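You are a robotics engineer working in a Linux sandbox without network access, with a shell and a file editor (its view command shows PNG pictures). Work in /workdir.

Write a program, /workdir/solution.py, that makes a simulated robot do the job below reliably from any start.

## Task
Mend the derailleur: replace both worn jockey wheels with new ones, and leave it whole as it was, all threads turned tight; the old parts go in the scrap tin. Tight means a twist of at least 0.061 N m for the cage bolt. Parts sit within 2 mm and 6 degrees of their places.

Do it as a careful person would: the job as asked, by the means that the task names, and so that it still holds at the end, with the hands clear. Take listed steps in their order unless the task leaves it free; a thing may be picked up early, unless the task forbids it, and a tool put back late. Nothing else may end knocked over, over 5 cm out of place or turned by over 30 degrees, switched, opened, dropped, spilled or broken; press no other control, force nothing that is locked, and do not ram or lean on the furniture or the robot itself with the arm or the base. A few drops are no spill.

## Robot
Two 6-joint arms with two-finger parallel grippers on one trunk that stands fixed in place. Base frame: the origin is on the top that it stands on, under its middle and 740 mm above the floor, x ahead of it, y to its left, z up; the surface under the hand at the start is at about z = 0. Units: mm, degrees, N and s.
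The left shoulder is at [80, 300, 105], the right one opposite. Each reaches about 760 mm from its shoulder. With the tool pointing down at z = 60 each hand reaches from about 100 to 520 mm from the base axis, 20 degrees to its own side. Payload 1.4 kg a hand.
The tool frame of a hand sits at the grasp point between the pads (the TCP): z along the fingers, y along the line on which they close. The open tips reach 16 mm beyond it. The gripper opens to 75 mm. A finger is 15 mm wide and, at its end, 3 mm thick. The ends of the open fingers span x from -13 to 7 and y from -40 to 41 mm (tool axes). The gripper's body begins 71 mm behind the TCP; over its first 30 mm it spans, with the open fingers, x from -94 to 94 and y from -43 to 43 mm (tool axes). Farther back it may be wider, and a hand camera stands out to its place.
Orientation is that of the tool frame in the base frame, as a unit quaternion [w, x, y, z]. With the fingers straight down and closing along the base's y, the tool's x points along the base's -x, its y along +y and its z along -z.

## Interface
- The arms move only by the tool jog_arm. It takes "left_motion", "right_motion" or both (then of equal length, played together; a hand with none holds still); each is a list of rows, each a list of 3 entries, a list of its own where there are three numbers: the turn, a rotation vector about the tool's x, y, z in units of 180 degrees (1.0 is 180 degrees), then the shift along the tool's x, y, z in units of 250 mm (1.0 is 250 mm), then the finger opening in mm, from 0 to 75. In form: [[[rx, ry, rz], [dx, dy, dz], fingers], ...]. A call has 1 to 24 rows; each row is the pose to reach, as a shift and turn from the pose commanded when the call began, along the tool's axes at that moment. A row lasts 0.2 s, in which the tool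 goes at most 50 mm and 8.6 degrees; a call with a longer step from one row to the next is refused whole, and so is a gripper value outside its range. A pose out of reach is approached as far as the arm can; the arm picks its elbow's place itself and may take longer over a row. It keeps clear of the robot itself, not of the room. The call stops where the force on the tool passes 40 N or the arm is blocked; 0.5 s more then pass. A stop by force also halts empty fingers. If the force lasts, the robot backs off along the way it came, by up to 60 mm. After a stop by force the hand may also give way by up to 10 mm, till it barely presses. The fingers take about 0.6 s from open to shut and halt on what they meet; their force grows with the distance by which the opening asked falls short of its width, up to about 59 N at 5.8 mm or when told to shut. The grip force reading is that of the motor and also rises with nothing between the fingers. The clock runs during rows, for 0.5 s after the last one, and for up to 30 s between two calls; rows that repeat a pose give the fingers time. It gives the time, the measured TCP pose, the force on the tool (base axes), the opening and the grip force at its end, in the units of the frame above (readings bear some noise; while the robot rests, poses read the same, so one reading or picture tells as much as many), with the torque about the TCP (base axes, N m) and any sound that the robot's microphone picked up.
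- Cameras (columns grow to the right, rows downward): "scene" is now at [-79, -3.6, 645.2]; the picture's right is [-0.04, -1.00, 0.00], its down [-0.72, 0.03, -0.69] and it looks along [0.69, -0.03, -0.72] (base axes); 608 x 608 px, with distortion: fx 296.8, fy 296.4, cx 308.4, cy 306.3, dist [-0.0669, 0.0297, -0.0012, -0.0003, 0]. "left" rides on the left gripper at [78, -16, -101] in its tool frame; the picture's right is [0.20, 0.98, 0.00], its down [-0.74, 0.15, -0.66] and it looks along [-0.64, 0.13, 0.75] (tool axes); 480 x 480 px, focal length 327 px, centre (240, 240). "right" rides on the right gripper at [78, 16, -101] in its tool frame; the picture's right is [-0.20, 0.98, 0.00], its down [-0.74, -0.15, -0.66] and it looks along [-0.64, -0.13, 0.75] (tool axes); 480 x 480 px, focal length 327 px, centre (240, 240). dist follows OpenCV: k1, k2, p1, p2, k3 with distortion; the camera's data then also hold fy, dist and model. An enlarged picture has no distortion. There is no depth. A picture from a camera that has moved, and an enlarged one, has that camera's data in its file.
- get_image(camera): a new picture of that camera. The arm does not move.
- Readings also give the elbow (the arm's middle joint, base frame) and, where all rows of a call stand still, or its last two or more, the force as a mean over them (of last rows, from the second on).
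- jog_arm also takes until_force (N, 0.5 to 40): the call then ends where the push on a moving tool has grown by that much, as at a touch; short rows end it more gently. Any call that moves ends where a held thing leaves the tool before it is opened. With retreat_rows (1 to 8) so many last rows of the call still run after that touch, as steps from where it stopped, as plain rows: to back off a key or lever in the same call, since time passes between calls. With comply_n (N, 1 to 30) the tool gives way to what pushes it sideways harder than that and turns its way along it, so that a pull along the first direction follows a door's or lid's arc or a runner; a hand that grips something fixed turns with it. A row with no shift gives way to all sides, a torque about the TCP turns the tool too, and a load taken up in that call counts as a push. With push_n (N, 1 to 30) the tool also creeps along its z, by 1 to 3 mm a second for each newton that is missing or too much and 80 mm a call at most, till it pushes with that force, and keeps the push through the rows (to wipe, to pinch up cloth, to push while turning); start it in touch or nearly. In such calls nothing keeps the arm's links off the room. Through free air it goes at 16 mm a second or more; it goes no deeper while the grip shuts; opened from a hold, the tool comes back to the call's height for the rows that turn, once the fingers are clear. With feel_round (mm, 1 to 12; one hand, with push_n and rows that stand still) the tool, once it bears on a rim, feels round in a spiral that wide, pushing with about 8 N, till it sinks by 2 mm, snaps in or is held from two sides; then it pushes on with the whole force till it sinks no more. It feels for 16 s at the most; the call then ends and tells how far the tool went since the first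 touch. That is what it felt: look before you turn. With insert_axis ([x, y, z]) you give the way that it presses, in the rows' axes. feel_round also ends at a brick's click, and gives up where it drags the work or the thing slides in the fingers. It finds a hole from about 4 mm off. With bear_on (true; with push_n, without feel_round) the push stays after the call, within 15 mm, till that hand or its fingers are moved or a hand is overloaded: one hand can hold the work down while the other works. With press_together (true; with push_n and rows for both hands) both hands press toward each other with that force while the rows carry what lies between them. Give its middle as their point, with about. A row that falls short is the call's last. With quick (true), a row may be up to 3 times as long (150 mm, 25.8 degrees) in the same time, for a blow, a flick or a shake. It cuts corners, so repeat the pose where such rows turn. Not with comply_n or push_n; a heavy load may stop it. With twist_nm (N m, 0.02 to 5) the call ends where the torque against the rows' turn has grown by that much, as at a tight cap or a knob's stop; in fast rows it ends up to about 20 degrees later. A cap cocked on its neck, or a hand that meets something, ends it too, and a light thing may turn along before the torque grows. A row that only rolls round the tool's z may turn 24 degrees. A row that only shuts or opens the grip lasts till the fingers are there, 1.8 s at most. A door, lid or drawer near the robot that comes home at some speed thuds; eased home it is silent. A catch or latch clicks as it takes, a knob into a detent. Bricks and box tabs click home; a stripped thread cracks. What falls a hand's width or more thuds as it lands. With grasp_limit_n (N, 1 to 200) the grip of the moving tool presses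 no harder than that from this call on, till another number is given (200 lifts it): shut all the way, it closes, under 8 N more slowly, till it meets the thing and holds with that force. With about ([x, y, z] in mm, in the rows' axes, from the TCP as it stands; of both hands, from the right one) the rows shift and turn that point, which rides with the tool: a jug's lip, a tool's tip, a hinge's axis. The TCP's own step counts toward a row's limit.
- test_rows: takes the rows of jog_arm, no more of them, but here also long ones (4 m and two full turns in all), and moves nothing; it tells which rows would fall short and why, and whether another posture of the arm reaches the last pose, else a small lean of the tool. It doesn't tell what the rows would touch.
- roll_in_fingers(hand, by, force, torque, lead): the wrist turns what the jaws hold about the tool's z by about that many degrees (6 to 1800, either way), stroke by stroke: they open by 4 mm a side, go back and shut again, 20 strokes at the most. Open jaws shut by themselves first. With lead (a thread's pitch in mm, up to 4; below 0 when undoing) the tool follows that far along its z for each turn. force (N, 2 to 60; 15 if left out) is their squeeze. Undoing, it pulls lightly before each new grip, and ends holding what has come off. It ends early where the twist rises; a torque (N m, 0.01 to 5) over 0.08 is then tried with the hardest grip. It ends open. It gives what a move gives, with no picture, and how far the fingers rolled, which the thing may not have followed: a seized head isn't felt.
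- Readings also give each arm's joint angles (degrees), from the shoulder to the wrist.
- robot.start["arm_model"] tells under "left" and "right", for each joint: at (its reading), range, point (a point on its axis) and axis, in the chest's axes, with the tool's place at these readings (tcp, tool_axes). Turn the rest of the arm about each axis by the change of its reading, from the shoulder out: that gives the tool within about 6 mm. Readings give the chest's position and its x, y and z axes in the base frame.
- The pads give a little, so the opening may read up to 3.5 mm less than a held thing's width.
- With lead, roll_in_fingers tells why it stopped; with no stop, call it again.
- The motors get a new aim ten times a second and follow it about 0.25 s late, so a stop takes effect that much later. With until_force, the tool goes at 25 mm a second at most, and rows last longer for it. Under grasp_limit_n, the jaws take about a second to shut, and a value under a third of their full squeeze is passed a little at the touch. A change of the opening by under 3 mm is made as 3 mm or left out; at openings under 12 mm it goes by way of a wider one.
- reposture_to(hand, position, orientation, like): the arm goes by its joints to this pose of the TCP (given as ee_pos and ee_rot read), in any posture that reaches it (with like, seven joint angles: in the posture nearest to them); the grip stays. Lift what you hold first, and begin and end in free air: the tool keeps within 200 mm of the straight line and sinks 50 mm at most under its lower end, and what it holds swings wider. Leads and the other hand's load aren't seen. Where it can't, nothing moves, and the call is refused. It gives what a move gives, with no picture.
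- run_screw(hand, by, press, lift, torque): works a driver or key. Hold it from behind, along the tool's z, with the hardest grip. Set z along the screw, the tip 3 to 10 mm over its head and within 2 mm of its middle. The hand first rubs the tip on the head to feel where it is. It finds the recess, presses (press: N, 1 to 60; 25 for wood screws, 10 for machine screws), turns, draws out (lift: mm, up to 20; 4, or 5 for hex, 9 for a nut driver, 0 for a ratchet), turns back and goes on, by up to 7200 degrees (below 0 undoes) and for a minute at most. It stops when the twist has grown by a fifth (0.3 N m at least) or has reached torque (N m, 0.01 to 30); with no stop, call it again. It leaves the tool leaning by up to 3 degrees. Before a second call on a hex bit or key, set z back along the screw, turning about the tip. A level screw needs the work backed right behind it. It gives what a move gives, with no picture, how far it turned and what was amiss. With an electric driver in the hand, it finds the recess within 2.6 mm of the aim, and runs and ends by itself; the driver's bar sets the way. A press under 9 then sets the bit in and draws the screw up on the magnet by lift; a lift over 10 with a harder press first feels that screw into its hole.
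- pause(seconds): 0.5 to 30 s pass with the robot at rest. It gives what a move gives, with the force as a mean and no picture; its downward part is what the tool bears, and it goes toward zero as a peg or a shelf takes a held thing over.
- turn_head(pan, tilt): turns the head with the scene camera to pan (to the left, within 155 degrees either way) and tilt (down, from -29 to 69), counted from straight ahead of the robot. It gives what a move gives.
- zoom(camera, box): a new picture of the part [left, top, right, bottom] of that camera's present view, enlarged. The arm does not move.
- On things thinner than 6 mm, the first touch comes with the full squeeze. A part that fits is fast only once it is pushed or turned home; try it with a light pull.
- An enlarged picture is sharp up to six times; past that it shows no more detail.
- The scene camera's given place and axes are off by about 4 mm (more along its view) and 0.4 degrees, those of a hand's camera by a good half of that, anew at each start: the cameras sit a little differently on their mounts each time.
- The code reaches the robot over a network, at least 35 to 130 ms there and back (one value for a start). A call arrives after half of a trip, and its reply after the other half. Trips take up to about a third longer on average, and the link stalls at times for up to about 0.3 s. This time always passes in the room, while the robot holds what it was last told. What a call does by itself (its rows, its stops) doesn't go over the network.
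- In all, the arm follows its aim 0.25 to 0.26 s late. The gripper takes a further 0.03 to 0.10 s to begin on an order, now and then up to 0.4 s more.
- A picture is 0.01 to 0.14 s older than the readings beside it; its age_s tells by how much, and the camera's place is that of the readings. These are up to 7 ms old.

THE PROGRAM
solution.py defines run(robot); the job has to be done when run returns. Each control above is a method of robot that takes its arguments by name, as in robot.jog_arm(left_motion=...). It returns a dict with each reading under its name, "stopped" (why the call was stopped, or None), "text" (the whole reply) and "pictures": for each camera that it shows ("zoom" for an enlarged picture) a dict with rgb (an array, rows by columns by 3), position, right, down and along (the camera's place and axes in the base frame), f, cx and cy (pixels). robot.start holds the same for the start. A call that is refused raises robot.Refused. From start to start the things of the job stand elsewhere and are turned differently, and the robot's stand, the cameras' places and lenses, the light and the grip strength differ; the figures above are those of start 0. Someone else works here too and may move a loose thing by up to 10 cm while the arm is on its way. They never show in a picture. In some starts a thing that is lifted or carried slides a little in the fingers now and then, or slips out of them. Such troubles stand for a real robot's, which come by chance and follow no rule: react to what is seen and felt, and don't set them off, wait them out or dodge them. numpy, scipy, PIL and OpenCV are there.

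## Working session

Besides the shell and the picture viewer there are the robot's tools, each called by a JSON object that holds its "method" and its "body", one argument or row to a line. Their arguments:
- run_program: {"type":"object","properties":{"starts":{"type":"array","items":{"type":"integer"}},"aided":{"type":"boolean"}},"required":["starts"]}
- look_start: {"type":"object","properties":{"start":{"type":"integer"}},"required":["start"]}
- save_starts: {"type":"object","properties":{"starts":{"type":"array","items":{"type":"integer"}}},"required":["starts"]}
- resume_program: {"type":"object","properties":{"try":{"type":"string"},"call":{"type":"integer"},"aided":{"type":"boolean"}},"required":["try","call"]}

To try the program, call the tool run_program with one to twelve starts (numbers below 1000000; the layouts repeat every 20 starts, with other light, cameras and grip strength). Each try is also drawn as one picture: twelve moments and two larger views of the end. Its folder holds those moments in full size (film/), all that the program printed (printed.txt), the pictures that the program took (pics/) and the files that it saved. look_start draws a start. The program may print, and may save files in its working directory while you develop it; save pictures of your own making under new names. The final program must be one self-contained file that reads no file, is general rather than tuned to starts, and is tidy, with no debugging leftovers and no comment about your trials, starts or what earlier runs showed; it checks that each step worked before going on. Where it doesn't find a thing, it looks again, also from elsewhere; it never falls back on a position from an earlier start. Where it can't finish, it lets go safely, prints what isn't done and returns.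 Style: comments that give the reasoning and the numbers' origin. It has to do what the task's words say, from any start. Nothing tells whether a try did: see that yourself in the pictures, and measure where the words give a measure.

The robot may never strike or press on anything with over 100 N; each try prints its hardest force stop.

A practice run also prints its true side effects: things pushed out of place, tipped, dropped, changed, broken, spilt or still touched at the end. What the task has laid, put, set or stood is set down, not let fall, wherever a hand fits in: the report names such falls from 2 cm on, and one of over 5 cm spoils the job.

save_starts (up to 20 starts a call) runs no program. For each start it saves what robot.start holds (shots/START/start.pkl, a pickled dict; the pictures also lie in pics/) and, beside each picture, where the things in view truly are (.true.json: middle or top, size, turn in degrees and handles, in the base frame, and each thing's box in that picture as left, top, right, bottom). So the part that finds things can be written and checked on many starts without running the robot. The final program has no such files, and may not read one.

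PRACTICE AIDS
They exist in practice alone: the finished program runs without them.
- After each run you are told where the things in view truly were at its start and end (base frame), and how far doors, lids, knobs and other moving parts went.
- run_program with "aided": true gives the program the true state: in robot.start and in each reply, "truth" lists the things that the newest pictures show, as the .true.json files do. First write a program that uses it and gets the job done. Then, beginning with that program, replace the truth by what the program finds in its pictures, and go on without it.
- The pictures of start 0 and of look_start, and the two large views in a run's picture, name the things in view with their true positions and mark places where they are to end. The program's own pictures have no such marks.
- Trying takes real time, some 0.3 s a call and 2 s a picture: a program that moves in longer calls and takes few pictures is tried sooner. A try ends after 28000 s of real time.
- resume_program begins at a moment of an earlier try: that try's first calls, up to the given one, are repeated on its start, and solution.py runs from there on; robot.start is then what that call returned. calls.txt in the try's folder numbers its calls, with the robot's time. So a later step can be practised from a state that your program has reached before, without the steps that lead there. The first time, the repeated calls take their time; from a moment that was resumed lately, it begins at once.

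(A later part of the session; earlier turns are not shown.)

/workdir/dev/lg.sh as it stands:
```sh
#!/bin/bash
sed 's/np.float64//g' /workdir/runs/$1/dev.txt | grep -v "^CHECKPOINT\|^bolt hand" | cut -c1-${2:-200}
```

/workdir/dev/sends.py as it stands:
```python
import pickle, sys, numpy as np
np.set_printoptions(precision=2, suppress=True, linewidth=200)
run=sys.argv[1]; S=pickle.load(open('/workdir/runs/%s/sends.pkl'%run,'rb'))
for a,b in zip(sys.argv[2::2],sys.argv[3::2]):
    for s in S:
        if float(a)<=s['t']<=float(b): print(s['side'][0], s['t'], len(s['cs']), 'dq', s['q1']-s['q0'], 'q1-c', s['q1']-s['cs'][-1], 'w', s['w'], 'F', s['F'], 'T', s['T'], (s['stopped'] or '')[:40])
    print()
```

```bash
cd /workdir; dev/lg.sh 032_start38 220 | sed -n '/^STEP 8 /,/^STEP 9/p'; dev/lg.sh 032_start32 220 | sed -n '/^STEP 9 /,/^STEP 10/p';  dev/lg.sh 032_start33 220 | sed -n '/^STEP 9 /,/^STEP 10/p' | grep -v hop; cd dev; python3 sends.py 032_start38 600 622;  python3 sends.py 032_start32 672 722
```

```text
STEP 8 fitting the right new wheel [298, 587.1]
choose right new wheel [1.01 1.01] right [-39.36 -36.14  50.  ] ((21.125520554463264), (45.07564965805079))
  fit 28 post 0 87 0.99 [-39.86 -36.5   56.  ] yaw 0.0 tilt 0.0 moved [-0.5  -0.35  0.  ] [ 0. -0.  0.]
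choose right new wheel [1.   1.02] right [-39.86 -36.5   50.  ] ((21.125520554463264), (45.11295201703635))
  tin [  47.5 -217.5    9. ] 2.0 0.00 [0. 0. 0.]
  fit 29 right new wheel 211 0.89 [-69.77 145.43  24.89] yaw -8.4 tilt 0.2 moved [ 0.23  0.43 -0.11] [ 0.15 -0.2  -8.37]
  fit 30 right new wheel 118 0.58 [-67.14 146.58  25.39] yaw -7.9 tilt 1.8 moved [2.63 1.15 0.5 ] [ 0.65 -1.44  0.45]
holds right new wheel [-1.87 -0.45 15.77] r t 620.8 tip [-69.05 146.32  26.15] yaw 21.3 tilt 0.3 w 46.6 grip 34.6 F [-1.  -5.6 -1.5] T [0.06, -0.03, -0.02]  
  fit 31 held right new wheel 181 0.87 [-40.22 -36.59  69.04] yaw 16.1 tilt 0.9 moved [-1.24 -0.83  2.37] [-0.66  1.19  0.18]
   hop right new wheel [0. 0.] [-0.48  0.66 -3.54] F 1 t 642
  home right new wheel [ 0.94  0.93 -1.21]
  fit 32 right new wheel 199 0.9 [-39.36 -36.04  49.65] yaw 16.1 tilt 0.0 moved [-0.44 -0.48 -0.35] [ 0.03 -0.01  0.04]
DONE right new wheel [-39.36 -36.04  49.65] t 647.6 calls 338 [([246.0, -41.0, 50.0], -66.0, 0), ([215.0, 225.0, 25.0], -90.0, 0)]
STEP 9 fitting the left new wheel [338, 647.6]
STEP 9 fitting the left new wheel [341, 657.1]
choose left new wheel [0.45 0.3 ] right [-39.26  36.83  50.  ] ((124.9556755842633), (50.53379461734556))
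  fit 32 post 1 84 0.95 [-39.69  35.74  56.  ] yaw 0.0 tilt 0.0 moved [-0.43 -1.09  0.  ] [ 0. -0.  0.]
choose left new wheel [0.43 0.33] right [-39.69  35.74  50.  ] ((124.9556755842633), (50.45462348432753))
  tin [  47.5 -217.5    9. ] 2.0 0.00 [0. 0. 0.]
  fit 33 left new wheel 210 0.91 [-70.12 230.28  25.15] yaw -8.3 tilt 0.4 moved [-0.12  0.28  0.15] [ 0.44  0.1  -8.25]
TROUBLE the fingers do not get down beside the left new wheel [361, 692.6]
choose left new wheel [0.43 0.33] right [-39.69  35.74  50.  ] ((124.98299294144647), (50.45462348432753))
  fit 34 post 1 88 1.0 [-39.5   35.46  56.  ] yaw -0.0 tilt 0.0 moved [ 0.2  -0.28  0.  ] [ 0. -0. -0.]
choose left new wheel [0.43 0.3 ] right [-39.5   35.46  50.  ] ((124.98299294144647), (50.39591950824189))
  tin [  47.5 -217.5    9. ] 2.0 0.00 [0. 0. 0.]
  fit 35 left new wheel 218 0.91 [-70.06 229.95  25.27] yaw -8.2 tilt 0.5 moved [ 0.06 -0.34  0.12] [0.01 0.01 0.03]
  fit 36 left new wheel 209 0.89 [-69.32 230.36  25.42] yaw -9.0 tilt 0.8 moved [0.73 0.42 0.16] [-0.29  0.71 -0.79]
holds left new wheel [ 0.46 -0.03 14.12] r t 722.8 tip [-69.61 230.73  24.54] yaw 125.1 tilt 0.4 w 47.2 grip 32.4 F [1.4 5.4 2.8] T [-0.08, 0.04, -0.03]  
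  fit 37 held left new wheel 188 0.87 [-40.32  35.1   66.05] yaw -83.8 tilt 0.5 moved [-0.16 -0.15  0.35] [-0.28  0.39 -0.03]
   hop left new wheel [0. 0.] [-1.21 -0.12 -5.2 ] F -1 t 742
  home left new wheel [-0.14  0.91 -0.42]
  fit 38 left new wheel 207 0.9 [-39.73  36.22  49.67] yaw -84.1 tilt 0.2 moved [-0.1  -0.16 -0.33] [-0.1  -0.21 -0.06]
DONE left new wheel [-39.73  36.22  49.67] t 747.2 calls 398 [([296.0, -141.0, 50.0], -105.0, 0), ([296.0, -68.0, 50.0], -166.0, 0)]
STEP 10 putting the cage plate back [398, 747.2]
STEP 9 fitting the left new wheel [488, 842.5]
choose left new wheel [0.63 0.32] right [-40.33  35.55  50.  ] ((166.68900047161014), (56.28246677346013))
  fit 39 post 1 88 1.0 [-40.41  34.68  56.  ] yaw -0.0 tilt 0.0 moved [-0.09 -0.86  0.  ] [ 0. -0. -0.]
choose left new wheel [0.63 0.3 ] right [-40.41  34.68  50.  ] ((166.68900047161014), (56.21272039077169))
  tin [  -5.  -127.5    9. ] -86.0 0.00 [0. 0. 0.]
  fit 40 left new wheel 206 0.89 [-69.23 230.17  25.08] yaw -8.2 tilt 0.3 moved [0.77 0.17 0.08] [ 0.04  0.27 -8.19]
  fit 41 left new wheel 134 0.64 [-71.41 230.95  25.6 ] yaw -6.8 tilt 2.0 moved [-2.19  0.78  0.52] [0.69 1.55 1.4 ]
holds left new wheel [-2.28 -0.25 13.6 ] r t 873.3 tip [-69.25 230.2   24.2 ] yaw 166.7 tilt 0.3 w 45.8 grip 34.0 F [-1.6 -2.6 -0.2] T [0.01, 0.02, 0.01]  
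  fit 42 held left new wheel 187 0.89 [-41.42  32.64  68.03] yaw -117.1 tilt 1.3 moved [-1.19 -1.57  2.21] [-1.31  0.95  0.15]
  fit 43 held left new wheel 185 0.89 [-40.45  33.11  65.75] yaw -117.1 tilt 0.3 moved [-0.19 -0.19  0.46] [0.21 0.32 0.04]
  fit 44 held left new wheel 187 0.89 [-40.19  34.76  65.74] yaw -116.9 tilt 0.5 moved [-0.05 -0.06  0.2 ] [0.22 0.24 0.03]
  home left new wheel [0.31 0.73 0.06]
  fit 45 left new wheel 218 0.9 [-40.1   35.47  50.01] yaw -116.8 tilt 0.2 moved [0.   0.06 0.01] [ 0.06 -0.19  0.07]
DONE left new wheel [-40.1   35.47  50.01] t 956.5 calls 569 [([246.0, -92.0, 50.0], -119.0, 0), ([245.0, -20.0, 50.0], 161.0, 0)]
STEP 10 putting the cage plate back [569, 956.5]
r 603.2 6 dq [ 0.17 -0.05 -0.8   0.94  0.09  0.13] q1-c [ 0.17  0.03  0.12 -0.07  0.09  0.13] w 62.4 F [0.2 1.  0.6] T [0.02, 0.04, 0.02] 
r 606.7 14 dq [ 12.74  32.13 -51.69  13.85  -0.53  36.71] q1-c [ 0.3   0.07 -0.15 -0.08  0.44  0.25] w 62.4 F [-1.8 -5.1 -1.5] T [0.0, -0.06, 0.01] 
r 609.0 8 dq [-0.16  3.63 -0.09 -0.12 -0.1  -0.11] q1-c [-0.03 -0.38  0.37 -0.09  0.03 -0.02] w 62.4 F [-3.1 -6.8 -1.7] T [0.05, 0.0, 0.04] 
r 612.3 8 dq [ 0.32  2.59 -0.9  -0.05  0.08  0.24] q1-c [ 0.02  0.16 -0.32  0.11  0.03  0.15] w 62.4 F [4.1 8.4 2.1] T [-0.06, 0.0, -0.01] 
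r 614.3 7 dq [ 0.04 -0.22  2.56 -1.83  0.03 -0.19] q1-c [ 0.04 -0.19  0.38 -0.1   0.03 -0.09] w 62.4 F [-1.5 -3.6 -2.3] T [-0.02, -0.01, -0.02] 
r 615.9 4 dq [ 0.02 -0.31 -0.02  0.14 -0.09  0.07] q1-c [ 0.02 -0.2  -0.02  0.14 -0.09  0.07] w 62.4 F [-2.9 -6.2 -1.4] T [0.03, 0.0, -0.05] 
r 617.5 4 dq [-0.09  0.25 -0.73  0.29 -0.13 -0.08] q1-c [-0.09  0.04 -0.73  0.29 -0.13 -0.08] w 62.4 F [1.6 6.9 1.8] T [-0.05, -0.01, -0.04] 
r 618.9 4 dq [-0.05  0.18  0.26  0.07  0.04 -0.05] q1-c [-0.05 -0.2   0.26  0.07  0.04 -0.05] w 62.4 F [ -4.3 -10.9  -3.4] T [0.05, 0.04, -0.04] 
r 620.8 2 dq [ 0.05  0.28 -1.31  0.71  0.08  0.05] q1-c [-0.    0.09 -1.05  0.78  0.12 -0.01] w 46.6 F [-1.  -5.6 -1.5] T [0.06, -0.03, -0.02] 

r 674.8 16 dq [ 23.61  29.29 -47.59  13.27   0.4  -50.87] q1-c [-0.01 -0.23  0.5  -0.04  0.14 -0.07] w 62.4 F [-1.6 -3.2 -1.6] T [0.01, 0.0, -0.01] 
r 677.2 8 dq [-0.02  4.06 -1.67  0.24 -0.23  0.02] q1-c [-0.02 -0.22 -0.52  0.34  0.1  -0.02] w 62.4 F [-3.1 -7.8 -2.8] T [0.02, -0.01, 0.01] 
r 680.3 8 dq [ 0.08  2.9  -1.48  0.24  0.06  0.22] q1-c [ 0.05  0.22 -1.13  0.53  0.24  0.18] w 62.4 F [2.7 6.4 2.5] T [-0.07, 0.05, 0.06] 
r 682.2 6 dq [-0.28  0.08  1.76 -0.58 -0.18 -0.44] q1-c [-0.24  0.31  0.63 -0.1   0.05 -0.29] w 62.4 F [-2.5 -7.7 -2.7] T [0.04, -0.04, -0.01] 
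r 683.6 4 dq [-0.05 -0.93  0.48 -0.66 -0.55 -0.02] q1-c [-0.05 -0.24  0.48 -0.34  0.16 -0.02] w 62.4 F [-0.6  0.3  0. ] T [-0.01, -0.01, -0.02] 
r 685.6 7 dq [ 0.13  0.43  2.29 -1.65  0.22  0.21] q1-c [-0.15  0.29  0.41  0.02 -0.22 -0.08] w 62.4 F [-2.7 -5.3 -1.8] T [0.03, 0.02, -0.01] 
r 687.1 4 dq [-0.07 -0.71  0.48 -0.8  -0.38  0.01] q1-c [-0.07 -0.15  0.48 -0.53 -0.15  0.01] w 62.4 F [1.1 5.7 1.5] T [0.01, 0.0, -0.02] 
r 688.5 4 dq [ 0.25  0.88 -1.39  1.16  0.62  0.12] q1-c [-0.02  0.29 -0.18  0.14 -0.06 -0.13] w 62.4 F [-1.2 -3.8 -1.2] T [0.01, 0.01, 0.0] 
r 689.9 4 dq [-0.14 -0.35  0.97 -0.29 -0.16 -0.04] q1-c [-0.14 -0.15  0.97 -0.29 -0.16 -0.04] w 62.4 F [ 0.2  0.9 -1. ] T [-0.01, -0.02, 0.0] 
r 691.3 4 dq [ 0.02 -0.73  1.25 -1.25 -0.25  0.03] q1-c [ 0.02 -0.32  1.25 -0.86 -0.04  0.03] w 62.4 F [2.5 7.1 1.1] T [0.0, 0.02, -0.02] 
r 692.6 4 dq [ 0.16  0.6  -3.06  2.16  0.4   0.15] q1-c [ 0.02 -0.19 -1.01  0.75 -0.08  0.02] w 62.4 F [-3.3 -8.3 -1.8] T [0.01, 0.01, -0.02] 
r 694.0 2 dq [-0.11  0.19 -0.43  0.21 -0.23 -0.05] q1-c [-0.09  0.02 -1.38  0.9  -0.32 -0.03] w 74.4 F [-0.3 -0.2  1.3] T [0.0, 0.02, 0.01] 
r 697.1 11 dq [-0.12 -5.77 -0.38  1.22  0.28 -0.11] q1-c [-0.15  0.21 -0.2  -0.06 -0.   -0.11] w 74.4 F [2.6 6.9 2.4] T [-0.04, -0.04, -0.04] 
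r 703.3 15 dq [-23.59 -29.77  48.7  -13.09  -0.08  50.84] q1-c [-0.22  0.29 -0.38  0.22 -0.09 -0.22] w 62.4 F [1.  1.5 0.6] T [0.0, 0.0, -0.01] 
r 705.0 6 dq [ 0.02 -0.1   1.26 -1.64  0.06  0.13] q1-c [-0.18  0.07 -0.33 -0.09 -0.03 -0.07] w 62.4 F [1.5 2.8 1.4] T [-0.02, 0.05, -0.07] 
r 709.9 6 dq [-0.12  0.08 -1.79  1.52 -0.05 -0.08] q1-c [-0.12  0.17 -0.72  0.36 -0.05 -0.08] w 62.4 F [-1.2 -1.  -0.5] T [0.02, -0.01, -0.02] 
r 713.9 16 dq [ 23.76  29.84 -47.31  13.08   0.33 -50.76] q1-c [ 0.08  0.48  0.18 -0.22  0.01  0.03] w 62.4 F [3.8 7.3 1.8] T [-0.07, -0.01, -0.03] 
r 715.9 7 dq [-0.07  3.78 -1.25  0.26 -0.02  0.05] q1-c [ 0.03 -0.01 -0.02 -0.07  0.19  0.1 ] w 62.4 F [2.2 6.9 2. ] T [-0.05, 0.02, 0.02] 
r 718.8 7 dq [-0.02  2.02 -0.18 -0.38 -0.07  0.3 ] q1-c [ 0.01 -0.29  0.49 -0.4   0.08  0.21] w 62.4 F [1.8 5.5 0.8] T [-0.03, 0.01, -0.02] 
r 720.8 7 dq [ 0.04 -0.45  3.22 -2.3   0.05 -0.22] q1-c [ 0.04 -0.29  0.75 -0.32  0.13 -0.03] w 62.4 F [-1.3 -4.3 -1.8] T [0.0, -0.01, 0.03] 
```

```bash
cd /workdir/dev; ls -la; wc -l p*.py devhooks.py full.py; cat build.sh; cat full.py; cat devhooks.py
```

```text
total 72056
drwxr-xr-x 3 agent agent     4096 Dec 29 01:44 .
drwxr-xr-x 8 agent agent     4096 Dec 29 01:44 ..
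-rw-r--r-- 1 agent agent 22234309 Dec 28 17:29 ba.pkl
-rw-r--r-- 1 agent agent     1899 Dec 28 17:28 ba.py
drwxr-xr-x 2 agent agent     4096 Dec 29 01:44 bak1
-rw-r--r-- 1 agent agent     1264 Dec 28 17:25 bp.py
-rwxr-xr-x 1 agent agent      180 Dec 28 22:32 build.sh
-rw-r--r-- 1 agent agent     5327 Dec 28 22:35 devhooks.py
-rw-r--r-- 1 agent agent      694 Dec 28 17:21 e1.py
-rw-r--r-- 1 agent agent     2059 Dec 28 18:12 e10.py
-rw-r--r-- 1 agent agent      489 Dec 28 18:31 e10a.py
-rw-r--r-- 1 agent agent     1845 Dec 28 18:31 e11.py
-rw-r--r-- 1 agent agent     2242 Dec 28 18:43 e12.py
-rw-r--r-- 1 agent agent      439 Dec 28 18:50 e12a.py
-rw-r--r-- 1 agent agent     2453 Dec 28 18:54 e13.py
-rw-r--r-- 1 agent agent      570 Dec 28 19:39 e14.py
-rw-r--r-- 1 agent agent      845 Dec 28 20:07 e15.py
-rw-r--r-- 1 agent agent      659 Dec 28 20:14 e16.py
-rw-r--r-- 1 agent agent     1806 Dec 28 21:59 e17.py
-rw-r--r-- 1 agent agent      956 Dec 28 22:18 e18.py
-rw-r--r-- 1 agent agent     1213 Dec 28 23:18 e19.py
-rw-r--r-- 1 agent agent      869 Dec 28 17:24 e2.py
-rw-r--r-- 1 agent agent     1171 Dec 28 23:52 e20.py
-rw-r--r-- 1 agent agent      398 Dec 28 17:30 e3.py
-rw-r--r-- 1 agent agent      629 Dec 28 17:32 e4.py
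-rw-r--r-- 1 agent agent     1086 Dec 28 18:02 e5.py
-rw-r--r-- 1 agent agent      947 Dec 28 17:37 e5b.py
-rw-r--r-- 1 agent agent     1284 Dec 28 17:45 e6.py
-rw-r--r-- 1 agent agent     1143 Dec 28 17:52 e7.py
-rw-r--r-- 1 agent agent     1369 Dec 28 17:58 e8.py
-rw-r--r-- 1 agent agent     1305 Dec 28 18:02 e9.py
-rw-r--r-- 1 agent agent     7001 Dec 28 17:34 fing.pkl
-rw-r--r-- 1 agent agent     4982 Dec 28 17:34 fing.py
-rw-r--r-- 1 agent agent       88 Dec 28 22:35 full.py
-rw-r--r-- 1 agent agent     2161 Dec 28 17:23 kin.py
-rwxr-xr-x 1 agent agent      115 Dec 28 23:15 lg.sh
-rw-r--r-- 1 agent agent     1777 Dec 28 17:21 lib0.py
-rw-r--r-- 1 agent agent     3749 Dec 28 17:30 lib1.py
-rw-r--r-- 1 agent agent      831 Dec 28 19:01 lib2.py
-rw-r--r-- 1 agent agent     2131 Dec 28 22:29 lib3.py
-rw-r--r-- 1 agent agent     3941 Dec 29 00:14 mock.py
-rw-r--r-- 1 agent agent      541 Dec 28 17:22 mont.py
-rw-r--r-- 1 agent agent     9922 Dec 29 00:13 p1_geo.py
-rw-r--r-- 1 agent agent     7336 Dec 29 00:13 p2_model.py
-rw-r--r-- 1 agent agent    16483 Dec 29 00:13 p3_vis.py
-rw-r--r-- 1 agent agent    20570 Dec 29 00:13 p4_hand.py
-rw-r--r-- 1 agent agent    19307 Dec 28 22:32 p4_old.txt
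-rw-r--r-- 1 agent agent     3627 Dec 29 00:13 p5_bench.py
-rw-r--r-- 1 agent agent    16312 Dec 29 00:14 p6_job.py
-rw-r--r-- 1 agent agent    14481 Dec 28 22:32 p6_old.txt
-rw-r--r-- 1 agent agent    13910 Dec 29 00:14 p7_job.py
-rw-r--r-- 1 agent agent 28842580 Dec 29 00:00 scenes.pkl
-rw-r--r-- 1 agent agent      445 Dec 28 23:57 sends.py
-rw-r--r-- 1 agent agent     1113 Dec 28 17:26 t0.py
-rw-r--r-- 1 agent agent 22224943 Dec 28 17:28 t1.pkl
-rw-r--r-- 1 agent agent      913 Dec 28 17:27 t1.py
-rw-r--r-- 1 agent agent      712 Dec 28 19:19 t10.py
-rw-r--r-- 1 agent agent      614 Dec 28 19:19 t11.py
-rw-r--r-- 1 agent agent      750 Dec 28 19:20 t12.py
-rw-r--r-- 1 agent agent      270 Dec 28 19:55 t13.py
-rw-r--r-- 1 agent agent      478 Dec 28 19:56 t14.py
-rw-r--r-- 1 agent agent     1675 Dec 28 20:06 t15.py
-rw-r--r-- 1 agent agent      641 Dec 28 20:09 t16.py
-rw-r--r-- 1 agent agent     1858 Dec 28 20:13 t17.py
-rw-r--r-- 1 agent agent      374 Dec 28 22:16 t18.py
-rw-r--r-- 1 agent agent     1044 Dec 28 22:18 t19.py
-rw-r--r-- 1 agent agent     1155 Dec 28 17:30 t2.py
-rw-r--r-- 1 agent agent      727 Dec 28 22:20 t20.py
-rw-r--r-- 1 agent agent      665 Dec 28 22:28 t21.py
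-rw-r--r-- 1 agent agent      614 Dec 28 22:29 t22.py
-rw-r--r-- 1 agent agent      335 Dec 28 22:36 t23.py
-rw-r--r-- 1 agent agent      563 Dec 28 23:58 t24.py
-rw-r--r-- 1 agent agent     1729 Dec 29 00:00 t25.py
-rw-r--r-- 1 agent agent     1375 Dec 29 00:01 t26.py
-rw-r--r-- 1 agent agent     1934 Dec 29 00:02 t27.py
-rw-r--r-- 1 agent agent     1230 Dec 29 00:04 t28.py
-rw-r--r-- 1 agent agent     1147 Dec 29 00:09 t29.py
-rw-r--r-- 1 agent agent      926 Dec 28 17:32 t3.py
-rw-r--r-- 1 agent agent     1216 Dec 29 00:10 t30.py
-rw-r--r-- 1 agent agent      534 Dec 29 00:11 t31.py
-rw-r--r-- 1 agent agent      560 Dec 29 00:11 t32.py
-rw-r--r-- 1 agent agent      605 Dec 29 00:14 t33.py
-rw-r--r-- 1 agent agent      734 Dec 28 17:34 t4.py
-rw-r--r-- 1 agent agent     3110 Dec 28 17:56 t5.py
-rw-r--r-- 1 agent agent     1514 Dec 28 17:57 t6.py
-rw-r--r-- 1 agent agent     1352 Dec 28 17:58 t7.py
-rw-r--r-- 1 agent agent      797 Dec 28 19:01 t8.py
-rw-r--r-- 1 agent agent     1143 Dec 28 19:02 t9.py
-rw-r--r-- 1 agent agent    10734 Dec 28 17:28 vis0.py
  234 p1_geo.py
  134 p2_model.py
  290 p3_vis.py
  376 p4_hand.py
   75 p5_bench.py
  324 p6_job.py
  257 p7_job.py
   84 devhooks.py
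    4 full.py
 1778 total
#!/bin/bash
cd /workdir/dev; cat p1_geo.py p2_model.py p3_vis.py p4_hand.py p5_bench.py p6_job.py p7_job.py devhooks.py "$@" > ../solution.py; python3 -m py_compile ../solution.py
def run(robot):
    robot = Counted(robot)
    try: Job(robot).do()
    finally: save()

# ---- development hooks ----
import pickle, time as _time
np.set_printoptions(precision=2, suppress=True, linewidth=200)
LOOKS = []
VERBOSE = 0
def say(*a):
    with open('dev.txt', 'a') as f: print(*a, file=f)
def draw(view, fits, name):
    im = cv2.resize(view.rgb, None, fx=2, fy=2, interpolation=cv2.INTER_CUBIC)
    for fit in fits:
        if hasattr(fit, 'pixels'):
            for u, g in zip(fit.pixels, fit.agree):
                cv2.circle(im, tuple(int(v) for v in np.round((u * 2 + .5) * 16)), 22, (0, 255, 0) if g else (255, 0, 255), -1, cv2.LINE_AA, 4)
    cv2.imwrite(name, im[..., ::-1], [cv2.IMWRITE_JPEG_QUALITY, 90])
def note_look(hand, view, fit, guess, chi):
    n = len(LOOKS); tip = hand.mount.inverse()(vec(0, 0, TIP_Z))
    LOOKS.append(dict(rgb=cv2.imencode('.jpg', view.rgb, [cv2.IMWRITE_JPEG_QUALITY, 97])[1], side=hand.side, f=view.f, centre=view.centre, p=view.camera.p, R=view.camera.R, mp=hand.mount.p, mR=hand.mount.R, width=hand.width, q=hand.q, t=hand.reply['time'], info=fit.information, n=fit.agreeing, share=fit.share, heading=hand.heading.copy(), bp=hand.bench.board.p, bR=hand.bench.board.R))
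    if VERBOSE > 0 or chi < 0 or chi > 20: say('  look', n, hand.side, 't', hand.reply['time'], 'fit', fit.agreeing, round(fit.share, 2), 'tip', fit.pose(tip), 'surprise', fit.pose(tip) - guess(tip), 'yaw %.1f tilt %.1f' % (hand.pose.yaw, hand.pose.tilt), 'chi %.0f' % chi)
    if chi < 0 or chi > 20: draw(view, [fit], 'look%03d.jpg' % n)
def note_settle(hand, miss, change, urge):
    if VERBOSE > 1: say('    settle', -miss, 'change', change, 'urge', urge.max())
def show(hand, tag=''):
    r = hand.reply
    say(tag, hand.side[0], 't', r['time'], 'tip', hand.pose(vec(0, 0, TIP_Z)), 'yaw %.1f tilt %.1f' % (hand.pose.yaw, hand.pose.tilt), 'w', hand.width, 'grip', r[hand.side + '_gripper_force'], 'F', hand.force, 'T', r[hand.side + '_wrist_torque'], r['stopped'] or '', extra(r))
def extra(r):
    return ' | '.join(l for l in r['text'].split('\n') if not l.startswith(('left_', 'right_', 'time', 'chest', 'head', 'left joints', 'right joints')))
def truth(robot, *names, cam='scene', box=None):
    r = robot.get_image(camera=cam) if box is None else robot.zoom(camera=cam, box=box)
    for o in r.get('truth', []):
        if 'centre' in o and any(n in o['name'] for n in names): say('   truth', o['name'], o['centre'], o['yaw'], o['tilt'])
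SENDS = []
def note_send(hand, batch, options, reply):
    CALLS[1] = reply['time']; q0 = hand.q.copy(); c0 = hand.command_q(); cs = []; c = c0
    for b in batch: c = hand.joints_at(b, c); cs.append(c)
    hand.read(reply)
    SENDS.append(dict(side=hand.side, q0=q0, c0=c0, cs=np.array(cs), q1=hand.q.copy(), t=reply['time'], opt=options, w=hand.width, F=hand.force, T=reply[hand.side + '_wrist_torque'], stopped=reply['stopped']))
def save():
    pickle.dump(SENDS, open('sends.pkl', 'wb'))
    pickle.dump(LOOKS, open('looks.pkl', 'wb'))

CALLS = [0, 0]
class Counted:
    def __init__(self, robot): self._r = robot; self.start = robot.start; self.Refused = robot.Refused
    def __getattr__(self, name):
        f = getattr(self._r, name)
        def g(**k):
            r = f(**k); CALLS[0] += 1
            if 'truth' in r: self.truth = r['truth']
            return r
        return g
def checkpoint(name, robot, obj):
    class P(pickle.Pickler):
        def persistent_id(self, o):
            if o is robot: return 'robot'
            if isinstance(o, type) and globals().get(o.__name__) is o and o.__module__ == Pose.__module__: return o.__name__
            for k in ('NEW', 'WORN', 'PLATE', 'BOLT'):
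                if o is globals()[k]: return k
    with open('ck_%s.pkl' % name, 'wb') as f: P(f).dump((CALLS[0], obj))
    say('CHECKPOINT', name, 'call', CALLS[0])
def restore(path, robot):
    class U(pickle.Unpickler):
        def persistent_load(self, i): return robot if i == 'robot' else globals()[i]
    CALLS[0], obj = U(open(path, 'rb')).load()
    return obj
FITS = []
def note_fit(name, view, fit, guess=None):
    n = len(FITS)
    FITS.append(dict(name=name, rgb=cv2.imencode('.jpg', view.rgb, [cv2.IMWRITE_JPEG_QUALITY, 97])[1], f=view.f, centre=view.centre, cp=view.camera.p, cR=view.camera.R, hidden=np.packbits(view.hidden), ratio=view.mat_ratio, p=fit.pose.p, R=fit.pose.R, gp=guess and guess.p, gR=guess and guess.R))
    d = guess.step_to(fit.pose) if guess else np.zeros(6)
    say('  fit', n, name, fit.agreeing, round(fit.share, 2), fit.pose.p, 'yaw %.1f tilt %.1f' % (fit.pose.yaw, fit.pose.tilt), 'moved', d[:3], np.degrees(d[3:]))
    draw(view, [fit], 'fit%03d.jpg' % n)
def check(job, hand, part):
    r = job.robot.get_image(camera=hand.side); b = job.bench.board.p
    key = {id(NEW): 'red', id(WORN): 'worn', id(PLATE): 'plate', id(BOLT): 'bolt'}[id(part.kind)]
    say('DONE', part.name, part.pose.p, 't', hand.reply['time'], 'calls', CALLS[0], [(o['centre'], o['yaw'], o['tilt']) for o in r.get('truth', []) if 'centre' in o and key in o['name']])
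_save0 = save
def save():
    _save0(); pickle.dump(FITS, open('fits.pkl', 'wb'))

def snapshot(job):
    r = job.robot.zoom(camera='scene', box=[150, 200, 470, 520])
    say('   snapshot', [(o['name'], o.get('centre'), o.get('yaw'), o.get('tilt')) for o in r.get('truth', [])])
    if job.working: job.robot.get_image(camera=job.working.side)
```

```bash
cd /workdir/dev; cat p1_geo.py p2_model.py
```

```text
import itertools
from dataclasses import dataclass

import cv2
import numpy as np
from scipy.linalg import block_diag
from scipy.spatial.transform import Rotation

# ----------------------------------------------------------------------------------------------
# Geometry.  Lengths are in mm.  "Board frame": origin under the job board's middle, on the table
# top; x runs along the board's short side away from the robot, y to the left, z up.
# ----------------------------------------------------------------------------------------------


def vec(*values):
    return np.array(values, float)


def norm(v):
    return float(np.linalg.norm(v))


def turn(rotvec):
    """Rotation matrix of a rotation vector in radians."""
    return cv2.Rodrigues(np.asarray(rotvec, float))[0]


def turn_of(matrix):
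    """Rotation vector in radians of a rotation matrix."""
    return Rotation.from_matrix(matrix).as_rotvec()


def about_z(degrees):
    return turn(vec(0, 0, np.radians(degrees)))


def wrap(angle, period=360.0):
    return (angle + period / 2) % period - period / 2


def pointing_down(yaw):
    """Tool axes with the fingers straight down.  At yaw 0 the camera is on the robot's side."""
    return about_z(yaw) @ np.diag([-1.0, 1.0, -1.0])


def spread_of(shift, degrees):
    """Covariance of a pose from the spreads of its shift and its turn (a number or one for each axis)."""
    return np.diag(np.r_[np.ones(3) * shift, np.ones(3) * np.radians(degrees)] ** 2)


class Pose:
    """A rigid transform: the place p and the axes R of one frame in another."""

    def __init__(self, p=(0, 0, 0), R=np.eye(3)):
        self.p, self.R = np.array(p, float), np.array(R, float)

    def __matmul__(self, other):
        return Pose(self.p + self.R @ other.p, self.R @ other.R)

    def __call__(self, points):
        return np.asarray(points, float) @ self.R.T + self.p

    def inverse(self):
        return Pose(-self.R.T @ self.p, self.R.T)

    def shifted(self, x=0.0, y=0.0, z=0.0):
        return Pose(self.p + vec(x, y, z), self.R)

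    def stepped(self, step):
        """Shifted by step[:3] and turned by step[3:] about its own place, in the outer axes."""
        return Pose(self.p + step[:3], turn(step[3:]) @ self.R)

    def step_to(self, other):
        return np.r_[other.p - self.p, turn_of(other.R @ self.R.T)]

    @property
    def yaw(self):
        """Heading of the y axis, which is the same for a part and for a tool pointing down."""
        return float(np.degrees(np.arctan2(-self.R[0, 1], self.R[1, 1])))

    @property
    def tilt(self):
        return float(np.degrees(np.arccos(min(1.0, abs(self.R[2, 2])))))


SHOULDER, PITCH, SWING, ROLL = 1, 3, 4, 5  # among the six joints; the last three are the wrist's


class Arm:
    """Kinematics of one arm from the robot's own description; angles in degrees."""

    JOINTS = [0, 1, 3, 4, 5, 6]  # entry 2 of the description has no axis and no range

    def __init__(self, start, side):
        model, chest = start["arm_model"][side], np.array(start["chest position"])
        self.at = np.array(model["at"])[self.JOINTS]
        self.range = np.array(model["range"])[self.JOINTS]
        self.points = np.array(model["point"])[self.JOINTS] + chest
        axes = np.array(model["axis"])[self.JOINTS]
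        self.axes = axes / np.linalg.norm(axes, axis=1)[:, None]
        self.tool = Pose(model["tcp"] + chest, turn(turn_of(np.array(model["tool_axes"]).T)))

    def forward(self, q):
        """The tool's pose, and its shift and turn for each radian of each joint."""
        R, shift, axes, points = np.eye(3), np.zeros(3), [], []
        for axis, point, angle in zip(self.axes, self.points, np.radians(q - self.at)):
            axes.append(R @ axis)
            points.append(R @ point + shift)
            R = R @ turn(axis * angle)
            shift = points[-1] - R @ point
        pose, axes = Pose(shift, R) @ self.tool, np.array(axes)
        return pose, np.vstack([np.cross(axes, pose.p - np.array(points)).T, axes.T])

    def inverse(self, goal, seed):
        """Joint angles for a pose, whatever their ranges; None beyond the arm's length."""
        q, weight = seed.copy(), vec(1, 1, 1, 200, 200, 200)  # 200 mm: the wrist's length
        for _ in range(40):
            pose, jacobian = self.forward(q)
            error, jacobian = pose.step_to(goal) * weight, jacobian * weight[:, None]
            if norm(error) < 0.01:
                return q
            step = np.degrees(np.linalg.solve(jacobian.T @ jacobian + 10 * np.eye(6), jacobian.T @ error))
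            q += step * min(1.0, 25 / np.abs(step).max())
        return None

    def bearing(self, point):
        """Heading in degrees from the arm's first axis to a point."""
        return float(np.degrees(np.arctan2(*(point[:2] - self.points[0, :2])[::-1])))

    def aimed_at(self, pose):
        """Rough joint angles for a pose with the fingers down, to start the search from."""
        bearing = self.bearing(pose.p)
        return vec(bearing * self.axes[0, 2], 20, 85, 70, 90, wrap(pose.yaw - bearing) * np.sign(self.axes[5, 2]))

    def margins(self, q):
        return np.minimum(q - self.range[:, 0], self.range[:, 1] - q)


# What a surface is made of.  VAGUE things hide others but their own outline is not trusted;
# ANY stands for a background that is not known.
MAT, WOOD, DARK, STEEL, RED, VAGUE, ANY = range(7)


class Solid:
    """A convex prism along its frame's z, with points on its edges for the cameras to find.

    circle (x, y, radius) marks it as a cylinder; holes are such circles, drilled through it.
    """

    def __init__(self, outline, z0, z1, stuff, spacing=None, circle=None, holes=(), pose=Pose()):
        self.outline, self.z0, self.z1, self.stuff = np.array(outline, float), z0, z1, stuff
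        self.spacing, self.circle, self.holes, self.pose = spacing, circle, holes, pose
        sides = np.roll(self.outline, -1, 0) - self.outline
        out = np.c_[sides[:, 1], -sides[:, 0]] / np.linalg.norm(sides, axis=1)[:, None]
        self.normals = np.vstack([np.c_[out, np.zeros(len(out))], [[0, 0, 1], [0, 0, -1]]]) @ pose.R.T
        self.offsets = np.r_[(out * self.outline).sum(1), z1, -z0] + self.normals @ pose.p

    def at(self, pose):
        return Solid(self.outline, self.z0, self.z1, self.stuff, self.spacing, self.circle, self.holes, pose @ self.pose)

    def edges(self, eye):
        """Points on the edges, and the edges' directions there."""
        points, ways = [np.zeros((0, 3))], [np.zeros((0, 3))]
        levels = [] if self.spacing is None else {self.z0, self.z1}

        def line(a, b):
            count = int(norm(b - a) / self.spacing)
            points.append(a + np.outer((np.arange(count) + 0.8) / (count + 0.6), b - a))
            ways.append(np.tile((b - a) / (norm(b - a) + 1e-9), (count, 1)))

        def rim(x, y, radius, z):
            out = ring(0, 0, 1, int(2 * np.pi * radius / self.spacing))
            points.append(np.c_[(x, y) + radius * out, np.full(len(out), z)])
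            ways.append(np.c_[-out[:, 1], out[:, 0], np.zeros(len(out))])

        for z in levels:
            for circle in [*self.holes, self.circle] if self.circle else self.holes:
                rim(*circle, z)
            for a, b in [] if self.circle else zip(self.outline, np.roll(self.outline, -1, 0)):
                line(np.r_[a, z], np.r_[b, z])
        if levels:
            feet = self.outline
            if self.circle:  # a cylinder's flanks are the two lines where the sight grazes it
                sight = self.pose.inverse()(eye)[:2] - self.circle[:2]
                angles = np.arctan2(sight[1], sight[0]) + vec(-1, 1) * np.arccos(min(1.0, self.circle[2] / norm(sight)))
                feet = self.circle[:2] + self.circle[2] * np.c_[np.cos(angles), np.sin(angles)]
            for foot in feet:
                line(np.r_[foot, self.z0], np.r_[foot, self.z1])
        return self.pose(np.vstack(points)), np.vstack(ways) @ self.pose.R.T

    def hit(self, eye, rays):
        """How far each ray goes till it meets the solid; infinite where it passes."""
        slope = rays @ self.normals.T
        slope[slope == 0] = 1e-12
        crossing = (self.offsets - self.normals @ eye) / slope
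        enter, leave = np.where(slope < 0, crossing, -np.inf).max(1), np.where(slope > 0, crossing, np.inf).min(1)
        meets = (enter > 0) & (enter <= leave + 1e-6)
        if self.holes:
            holes = np.array(self.holes)
            ends = self.pose.inverse()(eye + rays * np.array([enter, leave])[..., None])
            meets &= ~(np.linalg.norm(ends[:, :, None, :2] - holes[:, :2], axis=3) < holes[:, 2]).all(0).any(1)
        return np.where(meets, enter, np.inf)

    def clearance(self, points):
        """About how far the nearest of the points is outside of the solid."""
        return float((points @ self.normals.T - self.offsets).max(1).min())


def ring(x, y, radius, count):
    angles = np.arange(count) * 2 * np.pi / count
    return np.c_[x + radius * np.cos(angles), y + radius * np.sin(angles)]


def box(x0, x1, y0, y1, z0, z1, stuff, spacing=None):
    return Solid([(x0, y0), (x1, y0), (x1, y1), (x0, y1)], z0, z1, stuff, spacing)


def cylinder(x, y, radius, z0, z1, stuff, spacing=None, holes=()):
    # 20 sides, 0.6 % larger so that they straddle the circle.
    return Solid(ring(x, y, 1.006 * radius, 20), z0, z1, stuff, spacing, (x, y, radius), holes)


def first_hit(solids, eye, rays, beyond):
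    """For each ray: how far it goes, and what it meets."""
    reaches = np.array([np.full(len(rays), 1e9)] + [solid.hit(eye, rays) for solid in solids])
    return reaches.min(0), np.array([beyond] + [solid.stuff for solid in solids])[reaches.argmin(0)]


def placed(solids, pose):
    return [solid.at(pose) for solid in solids]


def room_between(points, solids):
    return min(solid.clearance(points) for solid in solids)

# ----------------------------------------------------------------------------------------------
# The job board and the parts.
# ----------------------------------------------------------------------------------------------
MAT_Z, MAT_HALF = 9.0, (135, 280)
FIXTURES = [
    box(-134.8, 134.8, -280, 280, MAT_Z - 0.01, MAT_Z, MAT, 9),
    box(-63.7, -16.3, -62.0, -18.3, MAT_Z, 42.4, WOOD, 3),   # block under the cage's end
    box(-53.1, -41.7, 50.1, 77.9, MAT_Z, 30.6, WOOD, 3),     # four cheeks round the derailleur
    box(-3.4, 43.7, 77.5, 91.3, MAT_Z, 30.6, WOOD, 3),
    box(-3.4, 43.7, 36.6, 50.2, MAT_Z, 30.6, WOOD, 3),
    box(81.0, 92.6, 37.8, 65.7, MAT_Z, 30.6, WOOD, 3),
    box(69.5, 100.8, -126.2, -94.5, MAT_Z, 48.6, WOOD, 3),   # the driver's stand
    box(-101.8, -88.2, -140.8, -89.5, MAT_Z, 26.8, WOOD, 3),  # holder for the bolts
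    box(-103.2, -65.0, -202.9, -195.8, MAT_Z, 20.8, WOOD, 3),  # two rails for the plate
    box(-103.2, -65.0, -234.7, -228.0, MAT_Z, 20.8, WOOD, 3),
    cylinder(90, 150, 8.8, MAT_Z, 21, WOOD, 3),              # four pegs for wheels
    cylinder(90, 215, 8.8, MAT_Z, 21, WOOD, 3),
    cylinder(-70, 145, 8.8, MAT_Z, 21, WOOD),
    cylinder(-70, 230, 8.8, MAT_Z, 21, WOOD),
]
DERAILLEUR = [
    cylinder(-26, 64, 14.7, MAT_Z, 44.4, DARK, 3),           # the cage's pivot
    box(-14, 48, 50.5, 77.4, MAT_Z, 37, DARK),               # the link and its steel cover
    box(-7.6, 43, 54.2, 73.8, 37, 37.7, STEEL, 3),
    box(42, 80, 37, 77, MAT_Z, 48, VAGUE),                   # hanger end and barrel adjuster
    box(46, 72, 70, 100, 18, 36, VAGUE),
    box(-49, -31, -36, 36, 42.4, 46, VAGUE),                 # inner cage plate
    box(-46, -20, 40, 60, 42.4, 46, VAGUE),
    *[cylinder(-40, y, 13.5, 42.4, 46, VAGUE) for y in (-36, 36)],
    box(-25.5, -16.3, -46, -26, 42.4, 46, VAGUE),            # two lugs of the block hold its end
    box(-63.7, -54.5, -46, -26, 42.4, 46, VAGUE),
]
DRIVER = [box(76, 94, -150, -70, 114, 134, VAGUE), cylinder(85, -110, 6, 49, 114, VAGUE)]
BEHIND = [box(180, 500, -240, 240, 0, 300, VAGUE)]           # the leaflet stands there
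POSTS, POST_TOP = [vec(-40, -36), vec(-40, 36)], 56.0
PEGS, PEG_TOP = [vec(-70, 145), vec(-70, 230)], 21.0
HOLES, HOLDER_TOP = [vec(-95, -129), vec(-95, -101)], 27.0
RAILS, RAIL_TOP = vec(-84, -215), 21.0

TIN_HALF, TIN_HEIGHT, TIN_FLOOR = (62.5, 50), 26.0, 4.0
TIN_WALLS = [box(*sides, 0, TIN_HEIGHT, VAGUE)
             for sides in ((-63, -59, -50, 50), (59, 63, -50, 50), (-63, 63, -50, -46), (-63, 63, 46, 50))]
TIN_HULL = [box(-66, 66, -54, 54, 0, TIN_HEIGHT + 2, VAGUE)]


def wheel_shape(stuff, hub, root, tip):
    """A jockey wheel of eleven teeth, about its middle; root and tip are a tooth's (radius, half width)."""
    tooth = Solid([(root[0], -root[1]), (tip[0], -tip[1]), tip, root], -1.1, 1.1, stuff, 1.5)
    holes = [(x, y, 2.22) for x, y in ring(0, 0, 14.25, 11)]
    return [cylinder(0, 0, 18.4, -1.1, 1.1, stuff, 1.5, holes), cylinder(0, 0, 10.5, -4, 3.7, hub, 1.5),
            *[tooth.at(Pose(R=about_z(k * 360 / 11))) for k in range(11)]]


def plate_shape():
    """The cage plate, about the middle of its top.  Steel mirrors the room, so only that face is sought."""
    solids = [box(-7.75, 7.75, -30, 30, 0, 0, STEEL, 1.5), box(-7, 7, -30, 30, -3, -0.2, VAGUE)]
    for end in (-36, 36):
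        solids += [cylinder(0, end, 11.9, 0, 0, STEEL, 1.0, [(0, end, 2.95)]),
                   cylinder(0, end, 11, -4, -3, VAGUE, holes=[(0, end, 9)])]
    return solids


POST = [cylinder(0, 0, 4.2, -0.3, -0.3, STEEL, 0.5), cylinder(0, 0, 2.35, -0.29, -0.29, DARK, 0.4)]


@dataclass(eq=False)
class Kind:
    """What parts of one sort share."""
    shape: list      # solids whose edges the cameras seek
    hull: list       # plain solids that stand for it as an obstacle
    radius: float
    top: float       # heights over its origin: of its top, and of the fingertips that take it
    tips: float
    width: float     # what the fingers read when they hold it
    opening: float
    slide: np.ndarray  # how it may slide and swing between the pads: a covariance in tool axes
    turns: tuple = (0,)
    hover: float = 6.0  # how high over its place it is held to be looked at


TEETH = tuple(range(-16, 17, 4))  # a wheel looks the same every 32.7 degrees
DISC = [cylinder(0, 0, 26, -1.5, 1.5, VAGUE), cylinder(0, 0, 12, -4, 4, VAGUE)]
NEW = Kind(wheel_shape(RED, STEEL, (17.9, 4.25), (25.3, 0.93)), DISC, 26, 4, -3.0, 47.5, 62,
           spread_of((2, 0.6, 0.7), (0.7, 3, 4)), TEETH)
WORN = Kind(wheel_shape(DARK, DARK, (17.9, 3.9), (24.4, 0.1)), DISC, 26, 4, -3.0, 46.5, 62, NEW.slide, TEETH)
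PLATE = Kind(plate_shape(), [box(-9, 9, -30, 30, -4, 0.5, VAGUE), *[cylinder(0, y, 13, -4, 0.5, VAGUE) for y in (-36, 36)]],
             48, 0, -5.0, 15.2, 30, spread_of((2, 0.3, 0.7), (0.5, 2, 0.5)), tuple(range(-14, 15, 2)))
# An M5 bolt, about its tip: 8 mm of thread, the first of them chamfered, under a head 5 mm high.
# The head's rounded top shows no sure edge, so the bolt's tilt is not sought.
BOLT = Kind([cylinder(0, 0, 2.52, 1.05, 8, STEEL, 0.4), cylinder(0, 0, 4.25, 8, 8, STEEL, 0.5), cylinder(0, 0, 4.1, 8.2, 12.5, VAGUE)],
            [cylinder(0, 0, 5, 0, 13, VAGUE)], 8, 13, 9.6, 6.2, 19, spread_of((1, 0.15, 0.3), 0.01), hover=12)


@dataclass(eq=False)
class Part:
    name: str
    kind: Kind
    pose: Pose  # where it was last seen or set down


# ----------------------------------------------------------------------------------------------
# The hand, in tool axes.
# ----------------------------------------------------------------------------------------------
TIP_Z = 15.0
HAND_F = 327.0  # a hand camera's focal length in px
# Straight stretches of one finger's outline, y counted outward from its pad: (from, to, points,
# the side on which the background lies).
FINGER_LINES = [((6.06, 3.41, 11), (5.95, 7.39, -11), 12, 1), ((6.07, 10.71, -20), (5.92, 21.72, -46), 14, 1),
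                ((-9.96, 0, 10), (-46.69, 0, -40), 20, -1)]
FINGER_TIP = [(6, 0, 15), (6, 3, 15), (-7, 0, 15), (-7, 3, 15)]
FINGER_KNEE = [(6, 0, -15), (6, 8.5, -15), (-28, 0, -15), (-28, 8.5, -15)]
FINGER_ROOT = [(6, 0, -66), (6, 25, -52), (6, 28, -70), (-62, 0, -62), (-62, 25, -62)]
PALM = [(x, y, z) for x in (14, -90) for y in (-75, 75) for z in (-70, -100)]


def hand_outline(opening):
    """Points on the fingers and on the gripper's body, to keep them clear of things."""
    def frame(x0, x1, y0, y1, z, spacing):
        xs, ys = (np.linspace(a, b, int((b - a) / spacing) + 2) for a, b in ((x0, x1), (y0, y1)))
        return [(x, y, z) for x in xs for y in ys]

    finger = [point for z in (15, 10, 5, 0, -5, -10, -20, -35, -50, -65)
              for point in frame(-7 + 0.7 * (z - 15), 6, 0, np.interp(z, (-52, -15, 15), (25, 8.5, 3)), z, 4 if z > -15 else 12)]
    finger = np.array(finger) + vec(0, opening / 2, 0)
    return np.vstack([finger, finger * vec(1, -1, 1), *[frame(-94, 94, -43, 43, z, 15) for z in (-71, -90, -110, -130)]])


def nominal_mount(side):
    """A hand camera's pose in its tool frame, as the robot's data sheet gives it."""
    s = 1 if side == "right" else -1
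    axes = np.array([(-0.2039 * s, 0.979, 0), (-0.7398, -0.1537 * s, -0.6551), (-0.6413, -0.1339 * s, 0.7555)])
    return Pose((77.7, 16 * s, -100.7), turn(turn_of(axes.T)))
```

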